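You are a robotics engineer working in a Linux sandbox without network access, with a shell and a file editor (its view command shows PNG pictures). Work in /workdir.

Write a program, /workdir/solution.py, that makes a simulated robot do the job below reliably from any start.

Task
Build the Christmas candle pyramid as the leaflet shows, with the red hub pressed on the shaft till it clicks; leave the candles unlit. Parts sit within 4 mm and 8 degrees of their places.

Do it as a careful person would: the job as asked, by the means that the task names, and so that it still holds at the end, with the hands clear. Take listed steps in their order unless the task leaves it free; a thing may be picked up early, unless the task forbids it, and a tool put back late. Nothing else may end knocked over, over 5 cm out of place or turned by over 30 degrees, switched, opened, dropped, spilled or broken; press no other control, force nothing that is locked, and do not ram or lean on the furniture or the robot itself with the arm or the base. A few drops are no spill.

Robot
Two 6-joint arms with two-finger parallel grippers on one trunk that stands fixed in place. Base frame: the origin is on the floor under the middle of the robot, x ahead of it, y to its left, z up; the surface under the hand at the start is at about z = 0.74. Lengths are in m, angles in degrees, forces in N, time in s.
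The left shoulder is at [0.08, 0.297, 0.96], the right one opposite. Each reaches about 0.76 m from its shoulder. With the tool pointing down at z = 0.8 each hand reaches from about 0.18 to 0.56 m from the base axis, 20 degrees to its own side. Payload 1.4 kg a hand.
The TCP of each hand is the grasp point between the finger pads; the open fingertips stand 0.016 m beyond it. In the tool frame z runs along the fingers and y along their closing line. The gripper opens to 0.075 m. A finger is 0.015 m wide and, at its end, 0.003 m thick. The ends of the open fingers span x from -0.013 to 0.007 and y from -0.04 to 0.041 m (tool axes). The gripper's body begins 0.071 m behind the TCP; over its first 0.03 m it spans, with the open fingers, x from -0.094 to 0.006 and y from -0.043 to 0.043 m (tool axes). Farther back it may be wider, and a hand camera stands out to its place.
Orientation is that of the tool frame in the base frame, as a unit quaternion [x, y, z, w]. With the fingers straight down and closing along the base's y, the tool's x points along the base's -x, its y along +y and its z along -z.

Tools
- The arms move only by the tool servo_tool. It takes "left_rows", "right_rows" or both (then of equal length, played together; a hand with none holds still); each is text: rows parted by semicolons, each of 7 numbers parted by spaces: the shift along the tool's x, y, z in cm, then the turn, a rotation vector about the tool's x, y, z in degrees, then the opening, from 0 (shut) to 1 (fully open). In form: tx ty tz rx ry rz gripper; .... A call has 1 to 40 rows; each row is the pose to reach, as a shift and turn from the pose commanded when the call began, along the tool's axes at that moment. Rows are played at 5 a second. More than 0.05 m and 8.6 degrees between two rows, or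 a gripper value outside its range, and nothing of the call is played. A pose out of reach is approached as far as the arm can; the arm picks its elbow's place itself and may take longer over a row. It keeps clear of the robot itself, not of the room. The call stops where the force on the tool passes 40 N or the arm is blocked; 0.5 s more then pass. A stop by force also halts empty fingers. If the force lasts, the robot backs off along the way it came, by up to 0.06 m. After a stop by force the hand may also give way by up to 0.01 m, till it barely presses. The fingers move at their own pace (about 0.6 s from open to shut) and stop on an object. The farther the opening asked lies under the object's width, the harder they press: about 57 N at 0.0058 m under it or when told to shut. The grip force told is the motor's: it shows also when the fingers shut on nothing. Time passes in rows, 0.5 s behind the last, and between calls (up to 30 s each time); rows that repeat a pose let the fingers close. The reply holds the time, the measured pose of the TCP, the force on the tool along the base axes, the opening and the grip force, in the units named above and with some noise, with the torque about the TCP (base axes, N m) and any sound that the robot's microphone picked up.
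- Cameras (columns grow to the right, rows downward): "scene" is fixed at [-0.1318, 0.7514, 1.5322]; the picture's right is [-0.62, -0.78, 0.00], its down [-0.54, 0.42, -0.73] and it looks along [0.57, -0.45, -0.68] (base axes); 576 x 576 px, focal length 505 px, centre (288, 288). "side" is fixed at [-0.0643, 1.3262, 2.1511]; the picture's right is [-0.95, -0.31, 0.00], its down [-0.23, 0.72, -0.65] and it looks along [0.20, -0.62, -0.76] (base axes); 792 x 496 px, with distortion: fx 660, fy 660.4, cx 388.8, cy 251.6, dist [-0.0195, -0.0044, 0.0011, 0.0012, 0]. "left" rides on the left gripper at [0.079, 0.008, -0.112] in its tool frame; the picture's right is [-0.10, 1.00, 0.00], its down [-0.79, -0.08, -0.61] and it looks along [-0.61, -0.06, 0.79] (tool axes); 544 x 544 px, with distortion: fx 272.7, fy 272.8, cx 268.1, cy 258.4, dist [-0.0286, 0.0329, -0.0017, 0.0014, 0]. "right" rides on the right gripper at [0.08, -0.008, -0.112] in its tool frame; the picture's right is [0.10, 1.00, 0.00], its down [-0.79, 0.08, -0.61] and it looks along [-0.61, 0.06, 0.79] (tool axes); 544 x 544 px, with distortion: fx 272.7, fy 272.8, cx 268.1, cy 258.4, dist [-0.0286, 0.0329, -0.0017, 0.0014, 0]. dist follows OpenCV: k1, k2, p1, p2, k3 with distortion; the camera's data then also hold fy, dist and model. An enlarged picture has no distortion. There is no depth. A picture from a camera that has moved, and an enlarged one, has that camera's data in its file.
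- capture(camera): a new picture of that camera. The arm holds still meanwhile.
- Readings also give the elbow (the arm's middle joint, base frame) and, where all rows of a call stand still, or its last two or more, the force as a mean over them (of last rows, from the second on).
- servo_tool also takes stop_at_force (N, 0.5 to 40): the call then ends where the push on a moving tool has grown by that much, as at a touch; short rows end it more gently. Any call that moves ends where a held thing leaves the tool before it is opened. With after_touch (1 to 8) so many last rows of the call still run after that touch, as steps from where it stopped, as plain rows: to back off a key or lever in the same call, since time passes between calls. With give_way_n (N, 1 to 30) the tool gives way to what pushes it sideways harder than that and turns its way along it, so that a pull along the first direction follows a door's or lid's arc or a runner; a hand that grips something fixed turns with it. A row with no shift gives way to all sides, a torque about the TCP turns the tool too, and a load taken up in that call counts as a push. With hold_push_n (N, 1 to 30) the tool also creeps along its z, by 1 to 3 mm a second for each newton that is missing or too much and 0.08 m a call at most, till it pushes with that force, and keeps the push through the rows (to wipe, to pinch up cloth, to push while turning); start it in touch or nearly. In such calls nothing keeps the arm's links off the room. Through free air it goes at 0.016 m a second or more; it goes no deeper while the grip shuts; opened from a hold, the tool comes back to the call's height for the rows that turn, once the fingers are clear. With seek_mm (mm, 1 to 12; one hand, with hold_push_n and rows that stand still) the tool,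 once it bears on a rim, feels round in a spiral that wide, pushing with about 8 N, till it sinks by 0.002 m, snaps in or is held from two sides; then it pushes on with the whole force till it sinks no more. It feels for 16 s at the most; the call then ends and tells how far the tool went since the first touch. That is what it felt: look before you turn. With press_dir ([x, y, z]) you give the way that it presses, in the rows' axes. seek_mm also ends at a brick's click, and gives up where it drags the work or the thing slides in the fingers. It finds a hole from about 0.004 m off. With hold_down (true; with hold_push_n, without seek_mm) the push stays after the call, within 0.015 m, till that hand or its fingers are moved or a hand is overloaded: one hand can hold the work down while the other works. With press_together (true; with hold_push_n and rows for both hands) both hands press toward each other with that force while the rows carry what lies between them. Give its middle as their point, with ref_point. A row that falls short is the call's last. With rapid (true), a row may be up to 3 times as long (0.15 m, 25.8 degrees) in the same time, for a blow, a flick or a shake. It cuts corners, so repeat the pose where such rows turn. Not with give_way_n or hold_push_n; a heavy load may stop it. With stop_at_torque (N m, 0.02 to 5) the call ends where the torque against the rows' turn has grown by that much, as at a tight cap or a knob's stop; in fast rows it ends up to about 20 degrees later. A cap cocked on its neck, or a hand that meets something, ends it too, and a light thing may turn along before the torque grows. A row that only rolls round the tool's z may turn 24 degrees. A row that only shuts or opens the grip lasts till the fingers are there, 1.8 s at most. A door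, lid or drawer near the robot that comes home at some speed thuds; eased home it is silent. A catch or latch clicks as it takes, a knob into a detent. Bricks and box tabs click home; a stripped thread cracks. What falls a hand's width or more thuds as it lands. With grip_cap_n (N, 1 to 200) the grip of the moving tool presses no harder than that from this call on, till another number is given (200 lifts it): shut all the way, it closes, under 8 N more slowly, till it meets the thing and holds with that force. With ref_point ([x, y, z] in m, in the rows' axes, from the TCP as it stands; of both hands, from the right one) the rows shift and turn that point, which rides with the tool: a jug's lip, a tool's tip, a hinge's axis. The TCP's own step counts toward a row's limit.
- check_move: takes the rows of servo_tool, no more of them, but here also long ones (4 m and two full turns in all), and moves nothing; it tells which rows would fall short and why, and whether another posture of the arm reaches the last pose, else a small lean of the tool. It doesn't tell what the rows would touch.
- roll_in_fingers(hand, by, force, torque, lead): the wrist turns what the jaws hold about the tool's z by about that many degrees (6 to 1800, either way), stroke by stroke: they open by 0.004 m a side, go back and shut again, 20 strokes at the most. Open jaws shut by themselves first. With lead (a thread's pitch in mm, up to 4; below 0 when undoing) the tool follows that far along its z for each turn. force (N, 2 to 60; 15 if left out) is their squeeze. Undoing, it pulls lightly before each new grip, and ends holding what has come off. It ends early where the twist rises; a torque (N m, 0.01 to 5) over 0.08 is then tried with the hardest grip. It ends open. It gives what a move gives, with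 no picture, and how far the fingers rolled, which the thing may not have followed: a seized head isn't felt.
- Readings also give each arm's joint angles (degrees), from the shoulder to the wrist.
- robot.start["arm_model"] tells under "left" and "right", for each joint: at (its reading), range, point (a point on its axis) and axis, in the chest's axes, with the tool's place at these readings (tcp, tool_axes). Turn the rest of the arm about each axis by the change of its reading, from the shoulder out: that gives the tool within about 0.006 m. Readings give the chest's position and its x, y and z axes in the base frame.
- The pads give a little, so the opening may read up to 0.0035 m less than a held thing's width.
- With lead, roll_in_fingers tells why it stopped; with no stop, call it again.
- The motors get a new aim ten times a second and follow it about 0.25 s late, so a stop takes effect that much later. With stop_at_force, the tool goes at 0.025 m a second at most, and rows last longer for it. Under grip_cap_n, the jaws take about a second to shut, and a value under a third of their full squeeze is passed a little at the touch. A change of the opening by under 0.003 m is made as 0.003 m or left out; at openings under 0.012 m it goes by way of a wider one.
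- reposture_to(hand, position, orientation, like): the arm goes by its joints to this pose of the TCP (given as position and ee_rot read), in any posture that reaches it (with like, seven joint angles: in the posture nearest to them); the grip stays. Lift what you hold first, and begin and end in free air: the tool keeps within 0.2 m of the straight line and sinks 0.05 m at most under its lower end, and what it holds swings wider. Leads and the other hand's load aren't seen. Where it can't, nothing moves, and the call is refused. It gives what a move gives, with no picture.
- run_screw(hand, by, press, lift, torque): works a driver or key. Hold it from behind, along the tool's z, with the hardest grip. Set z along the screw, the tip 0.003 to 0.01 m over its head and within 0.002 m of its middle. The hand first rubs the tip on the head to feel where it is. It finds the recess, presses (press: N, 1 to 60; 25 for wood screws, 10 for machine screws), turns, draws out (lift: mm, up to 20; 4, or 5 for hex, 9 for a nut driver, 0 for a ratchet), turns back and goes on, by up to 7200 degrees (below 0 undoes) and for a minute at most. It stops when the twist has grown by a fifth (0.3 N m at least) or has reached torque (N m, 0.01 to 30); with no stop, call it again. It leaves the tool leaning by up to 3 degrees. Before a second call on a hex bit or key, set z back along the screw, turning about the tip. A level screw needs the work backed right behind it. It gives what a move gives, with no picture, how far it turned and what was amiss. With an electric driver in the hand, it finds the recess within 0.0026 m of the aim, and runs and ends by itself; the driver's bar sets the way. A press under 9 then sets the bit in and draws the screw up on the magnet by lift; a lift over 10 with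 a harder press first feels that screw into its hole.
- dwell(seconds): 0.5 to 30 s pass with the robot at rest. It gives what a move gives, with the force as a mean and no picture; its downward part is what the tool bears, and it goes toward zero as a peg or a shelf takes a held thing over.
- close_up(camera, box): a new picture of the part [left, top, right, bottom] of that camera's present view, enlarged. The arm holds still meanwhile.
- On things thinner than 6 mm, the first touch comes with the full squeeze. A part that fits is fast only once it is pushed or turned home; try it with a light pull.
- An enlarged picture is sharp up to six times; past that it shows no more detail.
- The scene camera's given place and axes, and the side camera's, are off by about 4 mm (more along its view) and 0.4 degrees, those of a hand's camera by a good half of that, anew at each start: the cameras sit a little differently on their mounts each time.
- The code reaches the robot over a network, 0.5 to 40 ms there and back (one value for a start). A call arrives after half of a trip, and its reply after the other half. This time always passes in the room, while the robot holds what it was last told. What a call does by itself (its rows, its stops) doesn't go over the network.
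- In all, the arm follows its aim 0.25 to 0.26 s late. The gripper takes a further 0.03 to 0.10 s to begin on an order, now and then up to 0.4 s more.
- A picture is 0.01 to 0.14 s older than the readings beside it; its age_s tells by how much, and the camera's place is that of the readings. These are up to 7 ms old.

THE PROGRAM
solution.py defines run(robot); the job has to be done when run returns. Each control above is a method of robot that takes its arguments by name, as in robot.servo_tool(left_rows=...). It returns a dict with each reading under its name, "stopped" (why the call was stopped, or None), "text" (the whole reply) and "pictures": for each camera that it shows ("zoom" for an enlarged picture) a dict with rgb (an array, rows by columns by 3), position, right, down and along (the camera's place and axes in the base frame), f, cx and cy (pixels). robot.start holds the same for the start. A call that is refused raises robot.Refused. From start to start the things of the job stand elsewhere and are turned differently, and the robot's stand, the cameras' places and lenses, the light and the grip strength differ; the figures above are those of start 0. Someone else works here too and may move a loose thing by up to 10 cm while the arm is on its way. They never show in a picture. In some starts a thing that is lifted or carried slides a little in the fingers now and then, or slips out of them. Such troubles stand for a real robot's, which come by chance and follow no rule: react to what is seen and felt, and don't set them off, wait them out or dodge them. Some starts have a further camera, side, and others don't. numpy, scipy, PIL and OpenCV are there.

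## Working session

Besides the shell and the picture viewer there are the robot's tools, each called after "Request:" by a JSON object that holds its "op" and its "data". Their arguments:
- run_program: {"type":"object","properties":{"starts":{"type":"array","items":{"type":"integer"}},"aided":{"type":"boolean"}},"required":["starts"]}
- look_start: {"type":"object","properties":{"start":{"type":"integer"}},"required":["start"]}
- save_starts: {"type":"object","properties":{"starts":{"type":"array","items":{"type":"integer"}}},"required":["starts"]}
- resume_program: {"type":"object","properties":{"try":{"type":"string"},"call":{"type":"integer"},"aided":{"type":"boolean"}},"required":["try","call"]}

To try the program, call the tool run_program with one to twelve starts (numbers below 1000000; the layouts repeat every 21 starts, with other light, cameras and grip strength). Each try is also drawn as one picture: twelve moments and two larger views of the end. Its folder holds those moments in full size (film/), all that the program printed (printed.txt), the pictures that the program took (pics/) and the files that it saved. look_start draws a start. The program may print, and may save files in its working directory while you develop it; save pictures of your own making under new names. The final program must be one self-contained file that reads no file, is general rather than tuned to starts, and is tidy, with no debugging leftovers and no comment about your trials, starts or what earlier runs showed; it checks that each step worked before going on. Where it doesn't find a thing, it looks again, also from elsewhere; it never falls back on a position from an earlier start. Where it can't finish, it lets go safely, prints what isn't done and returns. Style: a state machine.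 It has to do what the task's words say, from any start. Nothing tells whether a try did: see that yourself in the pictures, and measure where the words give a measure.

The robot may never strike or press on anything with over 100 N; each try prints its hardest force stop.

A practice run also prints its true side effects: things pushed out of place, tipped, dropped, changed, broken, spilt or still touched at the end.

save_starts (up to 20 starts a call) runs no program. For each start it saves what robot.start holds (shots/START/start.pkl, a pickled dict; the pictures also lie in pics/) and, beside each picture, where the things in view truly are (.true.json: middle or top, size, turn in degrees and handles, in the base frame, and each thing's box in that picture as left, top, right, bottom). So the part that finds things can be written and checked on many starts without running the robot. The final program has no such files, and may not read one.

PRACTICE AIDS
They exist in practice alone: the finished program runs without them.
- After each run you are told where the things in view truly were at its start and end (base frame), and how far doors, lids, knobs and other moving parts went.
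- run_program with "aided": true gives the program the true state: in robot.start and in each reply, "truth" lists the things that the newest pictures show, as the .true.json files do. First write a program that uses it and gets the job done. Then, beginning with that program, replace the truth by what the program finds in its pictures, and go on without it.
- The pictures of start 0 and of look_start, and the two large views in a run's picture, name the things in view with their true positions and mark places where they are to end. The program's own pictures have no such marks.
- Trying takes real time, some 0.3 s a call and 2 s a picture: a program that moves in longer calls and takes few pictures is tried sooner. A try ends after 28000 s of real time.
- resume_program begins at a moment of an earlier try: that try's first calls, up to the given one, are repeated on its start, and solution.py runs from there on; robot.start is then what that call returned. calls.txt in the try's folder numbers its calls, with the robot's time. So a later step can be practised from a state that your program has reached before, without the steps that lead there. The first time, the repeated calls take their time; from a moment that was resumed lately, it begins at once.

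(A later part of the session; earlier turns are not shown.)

```bash
cd /workdir; cat src/h_world.py
```

```text
# ---------------------------------------------------------------------------------------------
# The parts: how each may be held, and what is known of where it is.
# ---------------------------------------------------------------------------------------------

SPIN = 10 * DEG
STEM_HEIGHT = 18.3 * MM
EMPTY, THIN = 0.3 * MM, 5 * MM
SIGHT = ry(-16 * DEG) @ EZ
TILTS = np.concatenate([np.arange(-165, 0, 15), np.arange(0, 60, 6), np.arange(60, 181, 15)]) * DEG
HOLDERS = {'turntable': [(45, -319, 1)], 'cross': [(45, -192, 0)],
           'pillar': [(-88, -138 - 46 * k, 2) for k in range(4)], 'candle': [(-162, -55 - 48 * k, 0) for k in range(4)],
           'paddle': [(x, y, 7.5) for x in (-140, -4) for y in (170, 245, 320)]}
WHOLE_KIT = vec(-0.33, -0.41), vec(0.14, 0.48)
STATIONS = {'left': [((-0.05, 0.03), (0, 0), 0), ((-0.19, 0.12), (0, 0.2), -0.6), ((-0.18, 0.32), (0, -0.1), 0.6),
                     ((0.02, 0.28), (0.2, 0), 0), ((-0.08, 0.2), (0.5, 0), 0), ((-0.2, 0.25), (0, 0.5), -1.2),
                     ((-0.19, -0.05), (0, -0.2), 0)],
            'right': [((-0.19, -0.3), (0, 0), 0), ((-0.17, -0.1), (0, 0), 0.6), ((0, -0.12), (0.3, 0), 0),
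                      ((0, -0.3), (0.2, 0), -0.6), ((-0.14, -0.22), (0.4, 0.3), 0)]}


class Kind:
    """count: how many the kit has. rolls: the turns about x at which it may rest.
    period: the turn about z that leaves it as good as before. A hold is a spot, its width, how far it lies beyond
    the TCP, a turn of the closing line about x, and how much less it is liked than the best. In mm and degrees."""

    def __init__(self, name, shape, count, rolls, period, holds):
        self.name, self.shape, self.count, self.holds = name, shape, count, holds
        self.rolls, self.period = vec(*rolls) * DEG, period * DEG
        self.tries = 80 if name in ('snowman', 'paddle') else 12 * count + 12
        self.round = self.period < 1.5 * SPIN
        self.spins = pose(rotation=rz(np.arange(1 if shape.flat else 36) * SPIN))
        self.likes = self.spins[::round(self.period / SPIN)]

    def by_blade(self, width):
        return self.shape.flat & (np.greater(width, 18 * MM) | np.less(width, THIN))

    def squared(self, G, width):
        """What becomes of grasps once the pads have turned a paddle's stem square to them."""
        askew = wrap(np.arctan2(G[..., 2, 1], G[..., 1, 1]), math.pi / 2) * (self.shape.flat & ~self.by_blade(width))
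        return turned(G, rx(-askew), EZ * STEM_HEIGHT)

    def prepare(self, arm):
        """Lists the poses of the hand, in the part's frame, in which only the pads meet the part."""
        grasps = []
        for (spot, width, depth, roll, cost), tilt in itertools.product(self.holds, TILTS):
            for flip in (0, math.pi) if self.shape.flat else (0,):
                axes = rx(roll * DEG) @ tool_axes(0, tilt, flip)
                G = self.spins @ pose(vec(*spot) * MM - axes @ vec(1.5 if depth > 10 else 0.2 * depth - 4.3, 0, depth) * MM, axes)
                points = apply(inv(G[:9:2]), self.shape.skin)
                if min(hand_distance(arm, points, (width + extra) * MM).min() for extra in (4, 12)) > 0.5 * MM:
                    glare = 2 * self.shape.mirrors(apply(G[0], arm.camera.local[:3, 3]))
                    grasps.append((G, np.full(len(G), width * MM), np.full(len(G), (cost + glare) * MM)))
        self.grasps, self.widths, self.costs = (np.concatenate(column) for column in zip(*grasps or rim_grasps()))
        self.square = np.abs(self.grasps[:, 1, 1] * self.grasps[:, 2, 1]) * self.shape.flat < 0.01


def rim_grasps():
    """The base is held by its rim, a corner of one finger dipped into a candle's hole, the hand tilted clear of the cross."""
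    for side, lean, tilt in itertools.product((1, -1), (18, 26, 34), (0, 9, 12)):
        axes = rx(-side * tilt * DEG) @ tool_axes(0, lean * DEG)
        G = pose(rotation=rz(np.arange(4) * math.pi / 2)) @ pose((vec(-1.8, side * 85, 13.8) - axes @ vec(6, -side * 13.4, 14.5)) * MM, axes)
        yield G, np.full(4, 8 * MM), np.full(4, (abs(lean - 26) / 12 + tilt ** 2 / 60 + 3 * (lean < 2 * tilt)) * MM)


def make_kinds():
    def along(*holds):
        return [((0, 0, z), width, depth, 0, cost) for z, width, depth, cost in holds]

    stem = [((x, 0, STEM_HEIGHT / MM), 10.3 + 2.2 * abs(askew), depth, roll + 15 * askew, cost + 1.5 * abs(askew))
            for x, depth, cost in ((22, 7, 0), (36, 7, 1), (8, 11, 3), (20, 11, 1), (33, 11, 2), (46, 11, 2.5))
            for roll in (0, 90) for askew in (0, 1, -1)]
    edges = [((97, 0, STEM_HEIGHT / MM), 43.4, 11, 30.5 + askew, 6 + abs(askew) / 10) for askew in (0, 10, -10)]
    faces = [(rx(30.5 * DEG) @ (94, y, 0) + EZ * STEM_HEIGHT / MM, 2.5, 7, 120.5, 5) for y in (14, -14)]
    return {kind.name: kind for kind in (
        Kind('base', base_shape(), 1, [0], 90, []),
        Kind('candle', candle_shape(), 4, [0, 0, 90], 10, along((56, 14, 6, 0), (38, 14, 8, 0.5), (22, 14, 6, 1))),
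        Kind('pillar', pillar_shape(), 4, [0, 0, 90], 10, along((119, 16, 5, 0), (68, 15, 6, 0), (17, 16, 5, 1))),
        Kind('tree', tree_shape(), 2, [0, 103], 10, along((34, 24, 9, 0.5), (20, 30, 7, 0), (47, 18, 10, 2.5))),
        Kind('hub', hub_shape(), 1, [0, 0, 90, 140], 60, along((31, 16, 6, 0), (32, 16, 9, 0.5), (11, 57.8, 7, 3))),
        Kind('cross', cross_shape(), 1, [0, 0, 170], 90, along((18, 27.4, 9, 0), (20, 27.4, 9, 0.5), (21, 27.4, 10, 1))),
        Kind('turntable', turntable_shape(), 1, [0, 0, 12, 109], 10,
             along((140, 8, 3, 0), (100, 8, 3, 0), (65, 8, 3, 0), (170, 5, 6, 3))),
        Kind('snowman', snowman_shape(), 1, [0, 94], 360, along((44, 22, 7, 0), (19, 28, 7, 1))),
        Kind('paddle', paddle_shape(), 6, np.arange(5, 360, 15), 360, stem + edges + faces))}


class Thing(Frame):
    """A part. Its covariance is in its parent's axes. For the snowman, facing gathers what tells its spin.
    The hub is fast once it has clicked. Misses are the grasps that have failed to pick it up."""

    def __init__(self, kind):
        super().__init__(pose(), None, kind.shape)
        self.kind, self.seat, self.known, self.fast, self.failures = kind, None, False, False, 0
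        self.covariance, self.facing, self.misses = spread(1.5, 1.5), np.zeros(len(SPINS)), []

    def attach(self, parent, covariance):
        super().attach(parent)
        self.covariance = covariance

    def unseat(self):
        self.attach(None, spread(1.5, 1.5))
        self.seat = None

    def lose(self):
        self.unseat()
        self.known, self.facing = False, 0 * self.facing


class Seat:
    """A place of the leaflet, in the frame of the part that carries it, how far a part sinks into it,
    how much of that it may be short when it is let go, and how far above the mouth its way down begins."""

    def __init__(self, carrier, local, depth, slack=1.5, rise=15):
        self.carrier, self.local, self.depth, self.slack, self.rise = carrier, local, depth * MM, slack * MM, rise * MM

    @property
    def T(self):
        return self.carrier.T @ self.local

    def goal(self, thing):
        """The thing's pose in the seat that needs the least turn from its present one."""
        yaw, period = yaw_of(inv(self.T) @ thing.T), thing.kind.period
        return self.T @ pose(rotation=rz(yaw if thing.kind.round else round(yaw / period) * period))

    def hidden(self, eyes):
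        """From which of some places, in the seat's frame, its carrier hides its mouth."""
        return self.carrier.shape.hides(apply(self.local, EZ * (self.depth + 4 * MM)), apply(self.local, eyes), MM)

    def miss(self, thing):
        return gap(thing.T, self.goal(thing))

    def takes(self, thing, leeway=1.0):
        """Whether the thing sits in the seat, well within what the leaflet allows."""
        miss = self.miss(thing) / leeway
        return norm(miss[:2]) < 3 * MM and abs(miss[2]) < self.slack + 1.2 * MM and norm(miss[3:]) < 6.5 * DEG


class World:
    def __init__(self, robot):
        self.kinds = make_kinds()
        self.tray = Frame(pose(), None, tray_shape())
        news = {}
        self.arms = [Arm(robot, side, news) for side in ('left', 'right')]
        self.parts = [Thing(kind) for kind in self.kinds.values() for _ in range(kind.count)]
        self.unseen = Frame(pose(), None, Shape(grain=12).box(-120, 130, -390, 0, 180, 185).done())
        self.rng = np.random.default_rng(0)
        for kind in self.kinds.values():
            kind.prepare(self.arms[0])

    @property
    def things(self):
        return [part for part in self.parts if part.known]

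    def named(self, name):
        return [part for part in self.parts if part.kind.name == name]

    def other(self, arm):
        return self.arms[arm is self.arms[0]]

    def holder(self, thing):
        return next((arm for arm in self.arms if arm.held is thing), None)

    def riders(self, carrier):
        return [thing for thing in self.things if carrier in thing.chain()]

    def hands(self):
        return [solid for arm in self.arms for solid in arm.solids()]

    def loads(self):
        return [arm.held for arm in self.arms if arm.held]

    def solids(self):
        return [self.tray] + self.things + self.hands()

    def space(self, arm, skip=(), alone=False):
        """Till the tall turntable has been found, the hands stay above it wherever it may be."""
        skip = list(skip) + self.riders(arm.hand) + (self.riders(self.other(arm).hand) if alone else [])
        return Space(arm, [self.tray] + [thing for thing in self.things if thing not in skip]
                     + [self.unseen] * (not self.things), None if alone else self.other(arm))

    # ----- looking

    def match(self, arms, views, loose, reaches):
        """Fits the hands by the tray, and the loose things (each with how far it may have moved) with them.
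        Nothing is changed till the fit is accepted."""
        free = {arm.hand: arm.doubt() for arm in arms} | {thing: thing.covariance + noise for thing, noise in loose.items()}
        before = [frame.local for frame in free]
        fit = Fit(views, [self.tray] + list(loose), self.solids(), free, reaches)
        fit.arms, fit.views, fit.poses = arms, views, [frame.local for frame in free]
        for frame, local in zip(free, before):
            frame.local = local
        return fit

    def accept(self, fit):
        for frame, local in zip(fit.free, fit.poses):
            frame.local = local
        for arm in fit.arms:
            arm.learn(fit.spread(arm.hand))
        for thing in fit.free[len(fit.arms):]:
            thing.covariance = fit.spread(thing)

    def look(self, arms, spot, radius, reaches):
        """A whole and an enlarged picture from each arm. Returns them and whether they showed where the hands are."""
        fit = self.match(arms, [arm.snap() for arm in arms] + [arm.snap(spot, radius) for arm in arms], {}, reaches)
        sure = fit.support()[0] > 0.42
        if sure:
            self.accept(fit)
        return fit.views, sure

    def locate(self, arm, least):
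        """Finds the tray, with at least so much support, in one picture without a close guess. Returns whether it did."""
        view, best = arm.snap(), (least, None)
        view.gain = None
        Fit([view], arm.fingers, arm.solids(), {arm.camera: spread(2.5, 0.2)}, (6, 3, 1.5))
        arm.stalk.local = pose(arm.camera.local[:3, 3])
        for camera in camera_guesses(view, [self.tray]):
            arm.hand.local = camera @ inv(arm.camera.local)
            share, count = Fit([view], [self.tray], self.solids(), {arm.hand: spread(15, 2)}, (12, 12, 8, 5, 2.5)).support()
            if count > 150 and share > best[0]:
                best = share, arm.hand.local
        found = best[1]
        if found is not None:
            arm.anchor = shifted(arm.anchor, (found - arm.true_pose(arm.state))[:3, 3] * (1, 1, 0))
            arm.doubt()
            arm.hand.local = found
            arm.learn(spread(3, 0.5))
            arm.gain = view.balance(self.tray)
            self.accept(self.match([arm], [view], {}, (5, 2.5, 1.5)))
        arm.moved_to(arm.reading)
        return found is not None

    def find_tray(self, arm):
        self.park(self.other(arm))
        for k, (x, y) in enumerate(itertools.product((-0.13, -0.19, -0.07), (0, -0.07, 0.07))):
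            self.travel(arm, self.vantage(arm, vec(x, y + (0.08 if arm.side == 'left' else -0.15), 0), 0.42, vec(0.3, 0, -1)))
            if self.locate(arm, 0.6 - 0.017 * k):
                return
        raise Blocked('the tray is not in sight')

    def tour(self, arm, stations, distance):
        """Views from above each station: a spot, the slant of the sight and the hand's spin."""
        views = []
        self.park(self.other(arm))
        for spot, slant, spin in stations:
            with contextlib.suppress(NoWay):
                self.travel(arm, self.vantage(arm, vec(*spot, 0), distance, vec(*slant, -1), spin))
                taken, sure = self.look([arm], vec(*spot, 0), distance / 2, (14, 7, 3.5, 1.5))
                views += [view.keep(self.hands() + self.loads()) for view in taken if sure]
        return views

    def confirm(self, thing, T, views, unseen, least=0.55):
        """Whether the views show the thing at about this pose, which it then takes. Where they hardly show
        that place at all, the answer is unseen."""
        frame = Frame(T, None, thing.shape)
        solids = [self.tray] + [other for other in self.things if other is not thing]
        refine(frame, best_views(views, frame, 6), solids, 2, (6, 4, 3), not thing.known)
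        share, count = frame.seen
        log('   confirm', thing.kind.name, '%.2f/%d' % frame.seen, gap(T, frame.T) / vec(MM, MM, MM, DEG, DEG, DEG))
        if count < 50:
            return unseen
        if share > least:
            self.adopt(thing, frame.T, thing.parent)
        return share > least

    def find_turn(self, rotor, hub, views):
        """The rotor spins at a touch. Finds its turn, and that of the hub on it, by all that rides on them."""
        riders, views = self.riders(rotor), best_views(views, rotor, 4)
        free = {part: spread(0.3, (0.1, 0.1, 5)) for part in (rotor, hub) if part in riders}
        start = [part.local for part in free]
        best = 0, start
        for k in range(36):
            for part, local in zip(free, start):
                part.local = local @ pose(rotation=rz(k * SPIN * (part is rotor)))
            fit = Fit(views, riders, [self.tray] + self.things, free, (9, 4, 2.5))
            share = np.mean([share for share, count in map(fit.support, riders) if count > 20] or [0]) + 0.05 * (k == 0)
            best = max(best, (share, [part.local for part in free]), key=operator.itemgetter(0))
            if k == 0 and share > 0.75:
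                break
        for part, local in zip(free, best[1]):
            part.local = local
        log('   rotor', '%.2f' % best[0], [round(yaw_of(inv(a) @ b) / DEG, 1) for a, b in zip(start, best[1])])

    def find(self, views, low, high):
        """Looks in a box for the parts that aren't known, first in the tray's holders."""
        hints = [(self.kinds[name], pose(vec(*spot) * MM)) for name in HOLDERS for spot in HOLDERS[name]]
        evidence = Evidence([view for view in views if view.dist is not None], low, high)
        for thing in self.things:
            evidence.explain(thing)
        for kind in self.kinds.values():
            missing = [part for part in self.named(kind.name) if not part.known]
            if missing:
                solids = [thing for thing in self.things if not any(part in thing.chain() for part in missing)]
                guesses = [(1, T) for hint, T in hints if hint is kind] + evidence.guesses(kind.shape, kind.rolls, self.rng)
                for part, frame in zip(missing, detect(kind, len(missing), views, guesses, [self.tray] + solids)):
                    self.adopt(part, frame.T)
                    evidence.explain(part)
                    log('   found', kind.name, '%.2f' % frame.share, part.T[:3, 3] * 1000, 'tilt %.0f yaw %.0f' % (math.acos(min(1, part.T[2, 2])) / DEG, yaw_of(part.T) / DEG))

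    def adopt(self, part, T, parent=None):
        """Of the poses that look alike, takes the one nearest to the last. The base lies flat on the tray."""
        likes = T @ pose(rotation=rz(np.arange(part.shape.symmetry) * 2 * math.pi / part.shape.symmetry))
        T = min(likes, key=lambda like: norm(gap(part.T, like)[3:]))
        part.known, part.parent, part.local = True, None, T
        part.attach(parent, spread(1.5, 1.5))
        if not part.kind.holds:
            part.local, part.covariance = pose(T[:3, 3] * (1, 1, 0), rz(yaw_of(T))), spread((1.5, 1.5, 0.1), (0.05, 0.05, 1))

    # ----- going places

    def travel(self, arm, q, opening=None):
        """Takes the arm, with what it holds, to a posture by a free way."""
        way = self.space(arm).way(arm.q, q, max(arm.width, opening or 0), arm.load())
        if way is None:
            raise NoWay('no free way')
        if opening is not None:
            arm.grip = opening / FULL_OPENING
        arm.droop = np.zeros(3)
        arm.follow([q for q in way for _ in range(2)][:-1], 30 * MM)

    def first_free(self, arm, q, margin, wish=None):
        space = self.space(arm)
        for some in np.array_split(q, 1 + len(q) // 12):
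            for posture in some[space.clearance(some, arm.width, arm.load()) > margin]:
                if wish is None or wish(posture):
                    return posture
        raise NoWay('no free place for the hand')

    def park(self, arm):
        """Takes the arm out of the other's way."""
        side = np.sign(arm.root[1])
        q, room = arm.angles(arm.stand @ pose([(0.24, side * y, z) for z in (1.02, 1.06) for y in (0.38, 0.33, 0.28, 0.24, 0.2)],
                                              tool_axes(0, 8 * DEG)))
        q = q[room > 0]
        q = q[np.minimum(self.space(arm).clearance(q, arm.width, arm.load()), 15 * MM).argmax()]
        if np.abs(q - arm.q).max() > 10 * DEG:
            self.travel(arm, q)

    def outlooks(self, arm, spot, distance):
        """Postures in which the hand's camera sees a spot above the fingers, their sights, spins and costs."""
        bearing = math.atan2(*(spot - arm.footing()[:3, 3])[1::-1])
        headings, leans, spins, stretch = (grid.ravel() for grid in np.meshgrid(
            bearing + np.arange(-60, 61, 20) * DEG, np.arange(-20, 71, 10) * DEG, np.arange(-90, 91, 30) * DEG, (1, 1.25, 1.6)))
        axes = tool_axes(headings, leans, spins)
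        sight = axes @ SIGHT
        q, room = arm.angles(pose(spot - sight * distance * stretch[:, None] - axes @ arm.camera.local[:3, 3], axes))
        cost = stretch + 0.1 * np.abs(q[:, 4]) + 0.02 / np.maximum(room, 1e-3)
        return [column[room > 0.05] for column in (q, sight, spins, cost)]

    def vantage(self, arm, spot, distance, toward=-EZ, spin=0.0, wish=None):
        """A free posture from which the hand's camera sees a spot, looking about that way."""
        q, sight, spins, cost = self.outlooks(arm, spot, distance)
        order = np.argsort(cost + norm(sight - unit(toward)) + 0.2 * np.abs(spins - spin))
        return self.first_free(arm, q[order[:300]], 15 * MM, wish)

    def clear_view(self, arm, points, skip, most):
        """A test of whether less than a share of some points is hidden from the camera in a posture."""
        other = self.other(arm)
        solids, balls = [solid for solid in self.things + other.solids() if solid not in skip], other.balls_at(other.q)

        def test(posture):
            eye = apply(arm.pose_at(posture), arm.camera.local[:3, 3])
            rays = eye + (points - eye) * np.linspace(0, 1, 20)[:, None, None]
            hidden = (norm(rays[..., None, :] - balls) < LINK_RADII).any((0, 2))
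            for solid in solids:
                back = inv(solid.T)
                hidden |= solid.shape.hides(apply(back, eye), apply(back, points), 0.5 * MM)
            return hidden.mean() < most

        return test

    def go_to_see(self, thing, toward):
        """Brings the free hand that can best look that way at a thing there, and returns its arm."""
        spot, distance = thing.middle, max(0.2, 2.6 * thing.shape.radius)

        def cost(arm):
            _, sight, _, costs = self.outlooks(arm, spot, distance)
            return (costs + norm(sight - unit(toward))).min(initial=9)

        arm = min((arm for arm in self.arms if not arm.held), key=cost)
        if not self.other(arm).held:
            self.park(self.other(arm))
        points = (spot + apply(thing.T, thing.shape.corners)) / 2
        try:
            q = self.vantage(arm, spot, distance, toward, wish=self.clear_view(arm, points, [thing], 0.25))
        except NoWay:
            q = self.vantage(arm, spot, distance, toward)
        self.travel(arm, q)
        return arm

    def watch(self, worker, points, skip, afresh=False):
        """Brings the other hand's camera to see some points across the worker's line of sight and, if afresh,
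        across its own present one. Returns the arms that see."""
        arm, spot = self.other(worker), points.mean(0)
        q, sight, spins, cost = self.outlooks(arm, spot, 0.27)
        blind, stale = (sight @ unit(spot - eye.camera.T[:3, 3]) for eye in (worker, arm))
        cost = 0.6 * cost + 2 * blind ** 2 + 3 * afresh * stale ** 4 + np.abs(sight[:, 2] + 0.6) + 0.05 * np.abs(spins)
        q = q[np.argsort(cost)[:400]]
        for most in (0.25, 0.4, 0.7):
            with contextlib.suppress(NoWay):
                self.travel(arm, self.first_free(arm, q, 16 * MM, self.clear_view(arm, points, skip, most)))
                return [worker, arm]
        return [worker]
```

```bash
cd /workdir; cat src/i_grips.py
```

```text
# ---------------------------------------------------------------------------------------------
# Choosing grips: which hand takes a part how, and whether it has to be handed over on the way.
# Scores are lengths, about the room that a grip leaves; 0 or less means that it won't do.
# ---------------------------------------------------------------------------------------------

BACK_OFF = 35 * MM
TAKE_GAP, LEAVE_GAP = 16 * MM, 9 * MM
GOOD = 4.5 * MM
MOST_PUSH = 30
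FINGERS = vec((0, -10, 10), (0, 10, 10), (-15, 0, -25)) * MM
SCORE = operator.attrgetter('score')
Grip = collections.namedtuple('Grip', 'arm G width opening score index')
Route = collections.namedtuple('Route', 'score thing grips posture turn')
NO_ROUTE = Route(0, None, [], None, 0)


def softened(scores):
    """Keeps poor scores in their order and above 0."""
    return 0.7 * MM * np.logaddexp(0, scores / (0.7 * MM))


def rate(space, T, openings, lift, watch=None, least=1.5 * MM):
    """Scores hand poses by reach and clearance, there, lifted and on the way in. The camera should see watch."""
    arm = space.arm
    q, room = arm.angles(np.array([T, shifted(T, EZ * lift), *(T @ pose((0, 0, -BACK_OFF * share)) for share in (1, 0.25, 0.55))]))
    room, lean = room.min(0), np.arccos(np.clip(-T[:, 2, 2], -1, 1))
    fine = room > 0.04
    if watch is not None:
        seen = apply(inv(T @ arm.camera.local), watch)
        fine &= (np.abs(seen[:, :2]) < 0.8 * seen[:, 2:]).all(1)
    clear = np.where(fine, 9 * MM, least)
    for opening, stage in itertools.product(np.unique(openings[fine]), q):
        i = np.flatnonzero((openings == opening) & (clear > least))
        clear[i] = np.minimum(clear[i], space.clearance(stage[i], opening))
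    comfort = 4 * np.minimum(room / 0.25, 1) - 5 * np.maximum(lean - 45 * DEG, 0) - 2 * np.abs(q[0, :, 4]) ** 2
    return np.where(clear > least, softened(clear + comfort * MM), 0)


def both(a, b):
    return np.where(np.minimum(a, b) > 0, np.minimum(a, b) * 0.8 + (a + b) * 0.1, 0)


def less(scores, costs):
    return np.where(scores > 0, softened(scores - costs), 0)


def buried(world, thing):
    """Whether lifting the thing would lift another."""
    skins = [apply(other.T, other.shape.skin) for other in world.things if other is not thing and other not in thing.chain()]
    points = apply(inv(shifted(thing.T, np.outer((10, 18, 26), EZ) * MM)), np.vstack(skins))
    return thing.shape.distance(points).min() < -0.5 * MM


def grip_of(arm, kind, scores, i, gap=TAKE_GAP):
    return Grip(arm, kind.grasps[i], kind.widths[i], kind.widths[i] + gap, scores[i], i)


class Meetings:
    """Finds postures in which one hand can take a thing from the other, with at least so much room between the hands."""

    def __init__(self, world, thing, least):
        self.world, self.thing, self.least = world, thing, least
        self.spaces = {arm: world.space(arm, [thing], alone=True) for arm in world.arms}
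        self.offers = {}
        for arm in world.arms:
            side = np.sign(arm.root[1])
            axes = tool_axes(*(grid.ravel() * DEG for grid in np.meshgrid(
                -side * np.arange(-30, 121, 30), np.arange(0, 101, 20), np.arange(-120, 121, 30))))
            nearest = max(0.34, inv(arm.stand)[0, 3] - 0.19)
            spots = vec(*itertools.product((nearest, nearest + 0.07), (-0.06, 0.06), (0.85, 0.92, 0.99)))
            T = (arm.stand @ pose(spots[:, None], axes)).reshape(-1, 4, 4)
            q, room = arm.angles(T)
            self.offers[arm] = T[room > 0.15], q[room > 0.15], room[room > 0.15]

    def apart(self, a, b):
        """The gap between the hands, the second on its way in; none if a camera comes near the other hand's body."""
        points = hand_points(a.arm, a.width + LEAVE_GAP, 'skin')
        ways = [inv(b.G @ pose((0, 0, -b_back))) @ a.G @ pose((0, 0, -a_back))
                for a_back, b_back in ((0, 0), (0.015, 0), (0, 0.015), (BACK_OFF, 0), (0, BACK_OFF))]
        points = apply(np.float32(ways), np.float32(points))
        palm, stalk = np.cumsum([len(solid.shape.skin) for solid in a.arm.solids()[:2]])
        cameras = (b.arm.hand.shape.distance(points[:, palm:stalk]),
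                   b.arm.stalk.shape.distance(points[:, :stalk] - np.float32(b.arm.stalk.local[:3, 3])))
        return hand_distance(b.arm, points, b.opening).min() * (min(map(np.min, cameras)) > FAR - MM)

    def find(self, a, b):
        """The score and the posture of the giver, for the giver's grip a and the taker's b."""
        a = a._replace(G=self.thing.kind.squared(a.G, a.width))
        apart = self.apart(a, b)
        if apart < self.least:
            return 0, None
        T, q, room = self.offers[a.arm]
        taker = T @ inv(a.G) @ b.G
        r, other_room = b.arm.angles(np.array([taker, taker @ pose((0, 0, -BACK_OFF))]))
        room = np.minimum(room, other_room.min(0))
        merit = np.minimum(room, 0.3) - 0.1 * (q[:, 4] ** 2 + r[0, :, 4] ** 2) - 0.5 * T[:, 2, 3] - 0.05 * (T[:, 2, 2] + taker[:, 2, 2])
        order = np.argsort(-merit)
        order = order[room[order] > 0.1][:36]
        for i in np.array_split(order, 3) if len(order) else ():
            clear = np.min([
                self.spaces[a.arm].clearance(q[i], a.width + LEAVE_GAP, (self.thing.shape, inv(a.G))),
                self.spaces[b.arm].clearance(r[0, i], b.opening),
                self.spaces[b.arm].clearance(r[1, i], b.opening),
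                *arms_apart(hull(a.arm, q[i], a.width + LEAVE_GAP), hull(b.arm, r[:, i], b.opening)) - 3 * MM], 0)
            if (clear > 13 * MM).any():
                best = i[np.argmax(clear > 13 * MM)]
                return min(apart - 2 * MM, 9 * MM) + 4 * MM * min(room[best] / 0.25, 1), q[best]
        return 0, None


class Router:
    """Finds the grips that bring one of some like things into one of some seats.
    The seats come round to the hand if the pivot, which carries them, is first turned.
    In a tight place the fingers open less, may graze what lies beside the thing and come nearer to the other hand's."""

    def __init__(self, world, things, seats, pivot, earlier, tight=False):
        self.gap, self.least = (LEAVE_GAP, -1.5 * MM) if tight else (TAKE_GAP, 1.5 * MM)
        self.earlier = [grip.index for grip in earlier.grips if grip.index is not None]
        self.world, self.things, self.seats, self.pivot, self.tight = world, things, seats, pivot, tight
        self.kind, self.holder = things[0].kind, world.holder(things[0])
        self.taking, self.leaving = functools.cache(self.taking), functools.cache(self.leaving)

    def taking(self, arm, thing, turn=0.0):
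        """A score for each of the kind's grasps, to pick the thing up. Askew ones would jam it in a slot."""
        kind, space = self.kind, self.after(turn, arm, [thing])[0]
        scores = rate(space, thing.T @ kind.grasps, kind.widths + self.gap, 25 * MM, least=self.least)
        for G in thing.misses:
            scores *= np.clip(norm(apply(kind.grasps, FINGERS) - apply(G, FINGERS)).max(1) / (20 * MM), 0.3, 1)
        return scores * (kind.square | (thing.T[2, 2] < 0.97) | (thing.T[2, 3] < 4 * MM))

    def after(self, turn, arm, skip):
        """The room for a hand, and the poses of the seats, once the pivot has been turned."""
        before = self.pivot.local
        self.pivot.local = before @ pose(rotation=rz(turn))
        space, places = self.world.space(arm, skip, alone=True), [seat.T for seat in self.seats]
        self.pivot.local = before
        return space, places

    def uncovering(self, turns):
        """The turn after which the pivot's load is least in the way of a hand that takes one of the things; 0 if none helps."""
        def merit(turn):
            return max(np.mean([self.taking(arm, thing, turn + slip * DEG).max() for slip in (-6, 0, 6)])
                       for arm in self.world.arms for thing in self.things) * (1 - abs(turn) / 20)

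        return max([0.0] + turns, key=merit)

    def spoils(self, route):
        """Whether a route's turn would get in the way of its first grip."""
        grip = route.grips[0]
        space = self.after(route.turn, grip.arm, [route.thing])[0]
        return rate(space, route.thing.T @ grip.G[None], vec(grip.opening), 25 * MM, least=-1.5 * MM)[0] < 0.9 * route.score

    def placing(self, arm, G, widths, turn):
        """Scores for grasps at each of the seats. A paddle that is held by its blade can't be pushed in."""
        space, places = self.after(turn, arm, self.things if len(self.things) == 1 else [])
        scores = np.array([rate(space, T @ G, widths + LEAVE_GAP, seat.depth + seat.rise, T[:3, 3]) for seat, T in zip(self.seats, places)])
        hidden = np.array([seat.hidden(apply(G, arm.camera.local[:3, 3])) for seat in self.seats])
        return less(scores * ~self.kind.by_blade(widths), (5 * hidden + (1.5 + abs(turn) if turn else 0)) * MM)

    def leaving(self, arm, turn):
        """A score for each of the kind's grasps, to put the thing into the best of the seats."""
        kind = self.kind
        scores = self.placing(arm, kind.squared(kind.grasps, kind.widths), kind.widths, turn).max(0)
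        alike = scores.reshape(-1, len(kind.likes), len(kind.spins) // len(kind.likes))
        return np.broadcast_to(alike.max(1, keepdims=True), alike.shape).ravel()

    def seating(self, turn):
        """For the thing in the hand: the best score, its seat and the hand's pose there."""
        G = self.kind.likes @ inv(self.holder.held.local)
        scores = self.placing(self.holder, G, np.full(len(G), self.holder.width), turn)
        k, i = np.unravel_index((scores * self.world.rng.uniform(0.97, 1, scores.shape)).argmax(), scores.shape)
        return scores[k, i], self.seats[k], self.seats[k].T @ G[i]

    def direct(self, turns):
        """The best route in one hand."""
        if self.holder:
            return max((Route(self.seating(turn)[0], self.holder.held, [], None, turn) for turn in turns), key=SCORE)
        best = NO_ROUTE
        for arm, thing, turn in itertools.product(self.world.arms, self.things, turns):
            if self.taking(arm, thing).any():
                scores = less(both(self.taking(arm, thing), self.leaving(arm, turn)), self.kind.costs)
                i = (scores * self.world.rng.uniform(0.95 if not thing.failures else 0.6, 1, len(scores))).argmax()
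                best = max(best, Route(scores[i], thing, [grip_of(arm, self.kind, scores, i, self.gap)], None, turn), key=SCORE)
        return best

    def sample(self, arm, scores, count, gap=TAKE_GAP):
        """The grips of the earlier route and some varied others, the better ones the likelier."""
        scores = less(scores, self.kind.costs)
        lots = scores / (1.5 * MM) + self.world.rng.gumbel(size=len(scores)) + 99 * np.isin(np.arange(len(scores)), self.earlier)
        order = np.argsort(-lots)
        return [grip_of(arm, self.kind, scores, i, gap) for i in order[scores[order] > 0][:count]]

    def passing(self, passes, turns):
        """The best route with so many passes from hand to hand. Its posture is the giver's at the first."""
        world, kind, holder, best = self.world, self.kind, self.holder, NO_ROUTE
        for thing, first in itertools.product(self.things, [holder] if holder else world.arms):
            if best.score > GOOD or not (holder or self.taking(first, thing).any()):
                continue
            meetings = Meetings(world, thing, (3.5 if holder and self.tight else 5) * MM)
            last = world.other(first) if passes % 2 else first
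            ends = np.array([self.leaving(last, turn) for turn in turns])
            givers = ([Grip(first, inv(thing.local), first.width, None, 13 * MM, None)] if holder else
                      self.sample(first, self.taking(first, thing), 12, self.gap))
            takers = self.sample(last, ends.max(0) * kind.square, (300 if passes == 1 else 30) if holder else 16)
            middles = self.sample(world.other(first), 13 * MM * kind.square, 150)
            known = {}
            for chain in sorted(itertools.product(givers, *[middles] * (passes - 1), takers), key=lambda chain: -min(map(SCORE, chain))):
                score = min(map(SCORE, chain))
                if best.score and score <= best.score + 0.7 * MM:
                    break
                for a, b in zip(chain, chain[1:]):
                    if score > best.score:
                        if (id(a), id(b)) not in known:
                            known[id(a), id(b)] = meetings.find(a, b)
                        score = min(score, known[id(a), id(b)][0])
                if score > best.score:
                    best = Route(score, thing, chain, known[id(chain[0]), id(chain[1])][1], turns[ends[:, chain[-1].index].argmax()])
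        return best

    def best(self, turns, good):
        """The simplest route that is good enough, or else the best, unless a simpler one is about as good."""
        best = NO_ROUTE
        for passes, some in itertools.product((0, 1, 2), ([0.0], [0.0] + turns)[:1 + bool(turns)]):
            if best.score < max(good - passes * MM, 1e-6):
                route = self.passing(passes, some) if passes else self.direct(some)
                best = route if route.score > 1.25 * best.score else best
        return best


def steering(carrier, turn, shift):
    """The motion that turns a carrier about its upright axis and shifts it."""
    return shifted(turned(pose(), rz(turn), carrier.T[:3, 3]), shift)


def stroke(world, handles, carrier, turn, shift):
    """The handle and the grip on it that take a free hand farthest through such a motion, and the share that they do."""
    best = (0, 0, None, None)
    count = math.ceil(max(abs(turn) / SPIN, norm(shift) / (10 * MM)))
    for handle, arm in itertools.product(handles, [arm for arm in world.arms if not arm.held]):
        if best[:2] > (1, GOOD):
            break
        kind = handle.kind
        T, costs = handle.T @ kind.grasps, 2 * kind.costs
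        scores = rate(world.space(arm, [handle], alone=True), T, kind.widths + TAKE_GAP, 0) * kind.square
        space = world.space(arm, world.riders(carrier), alone=True)
        for k in range(1, count + 1):
            i = np.flatnonzero(scores > 3 * MM)
            if len(i):
                moved = steering(carrier, turn * k / count, shift * k / count) @ T[i]
                scores[i] = np.minimum(scores[i], rate(space, moved, kind.widths[i] + LEAVE_GAP, 0))
                j = np.argmax(np.where(scores > 3 * MM, scores * world.rng.uniform(0.9, 1, len(scores)) - costs, -1))
                if scores[j] > 3 * MM and (k / count, scores[j] - costs[j]) > best[:2]:
                    best = k / count, scores[j] - costs[j], handle, grip_of(arm, kind, scores, j)
    return best[2], best[3], best[0]


def pressing_grip(world, thing):
    """The grip on a thing's best hold in which a push down bends the soft wrist least."""
    kind, best = thing.kind, (0, None)
    for arm in world.arms:
        T = thing.T @ kind.grasps
        scores = rate(world.space(arm, [thing], alone=True), T, kind.widths + TAKE_GAP, 0)
        for i in np.flatnonzero((scores > 0) & (kind.widths == kind.widths[0])):
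            q = arm.angles(T[i])[0]
            lead = arm.lead(q, -EZ * MOST_PUSH)
            if arm.angles(arm.pose_at(q + lead))[1] > 0:
                merit = softened(scores[i]) ** 0.3 / (norm(lead[3:]) + 4 * DEG)
                best = max(best, (merit, grip_of(arm, kind, scores, i)), key=operator.itemgetter(0))
    return best[1]


def resting_pose(world, arm):
    """A pose of the hand in which the held thing lies as low as it can, just above a free spot of the tray
    where it can be taken up again, and would roll along the table rather than off it."""
    thing, space = arm.held, world.space(arm, alone=True)
    axes = tool_axes(*(grid.ravel() * DEG for grid in np.meshgrid(np.arange(-90, 91, 30), np.arange(-15, 76, 10), np.arange(-90, 91, 45))))
    turns = pose(rotation=axes) @ thing.local
    lowest, middle = apply(turns, thing.shape.corners)[..., 2].min(1), apply(turns, thing.shape.centre)
    spots = vec(*itertools.product(np.arange(-160, -9, 25), np.arange(-320, 321, 32), [2])) * MM
    openness = np.minimum(norm(spots[:, None, :2] - thinned(space.cloud, 10 * MM)[:, :2]).min(1) - thing.shape.radius, 40 * MM)
    spots, openness = (column[np.argsort(-openness)[:60]] for column in (spots, openness))
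    T = pose(spots[:, None] - with_z(middle[:, :2], 0) - np.outer(lowest, EZ), axes).reshape(-1, 4, 4)
    q, room = arm.angles(np.array([T, shifted(T, EZ * 20 * MM), T @ pose((0, 0, -BACK_OFF))]))
    rolling = 12 * MM * np.abs(turns[:, 1, 2]) + 0.1 * np.abs(spots[:, :1] + 60 * MM)
    cost = (middle[:, 2] - lowest - 0.3 * openness[:, None] + rolling).ravel() + 5 * MM * T[:, 2, 2] + 2 * MM / np.maximum(room.min(0), 1e-3)
    order, found = np.argsort(cost), {}
    for some in np.array_split(order[room.min(0)[order] > 0.05][:3000], 100):
        some = some[~np.isin(some // len(axes), list(found))]
        some = some[space.clearance(q[0, some], arm.width + LEAVE_GAP) > 2 * MM]
        some = some[space.clearance(q[1, some], arm.width, arm.load()) > 12 * MM]
        if len(some):
            grasps = T[some[0]] @ thing.local @ thing.kind.grasps
            score = max(rate(world.space(taker, alone=True), grasps, thing.kind.widths + TAKE_GAP, 25 * MM).max() for taker in world.arms)
            found[some[0] // len(axes)] = score, T[some[0]]
            if score > 1.5 * GOOD or len(found) > 7:
                break
    if not found:
        raise NoWay('no free spot on the tray')
    return max(found.values(), key=operator.itemgetter(0))[1]
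```

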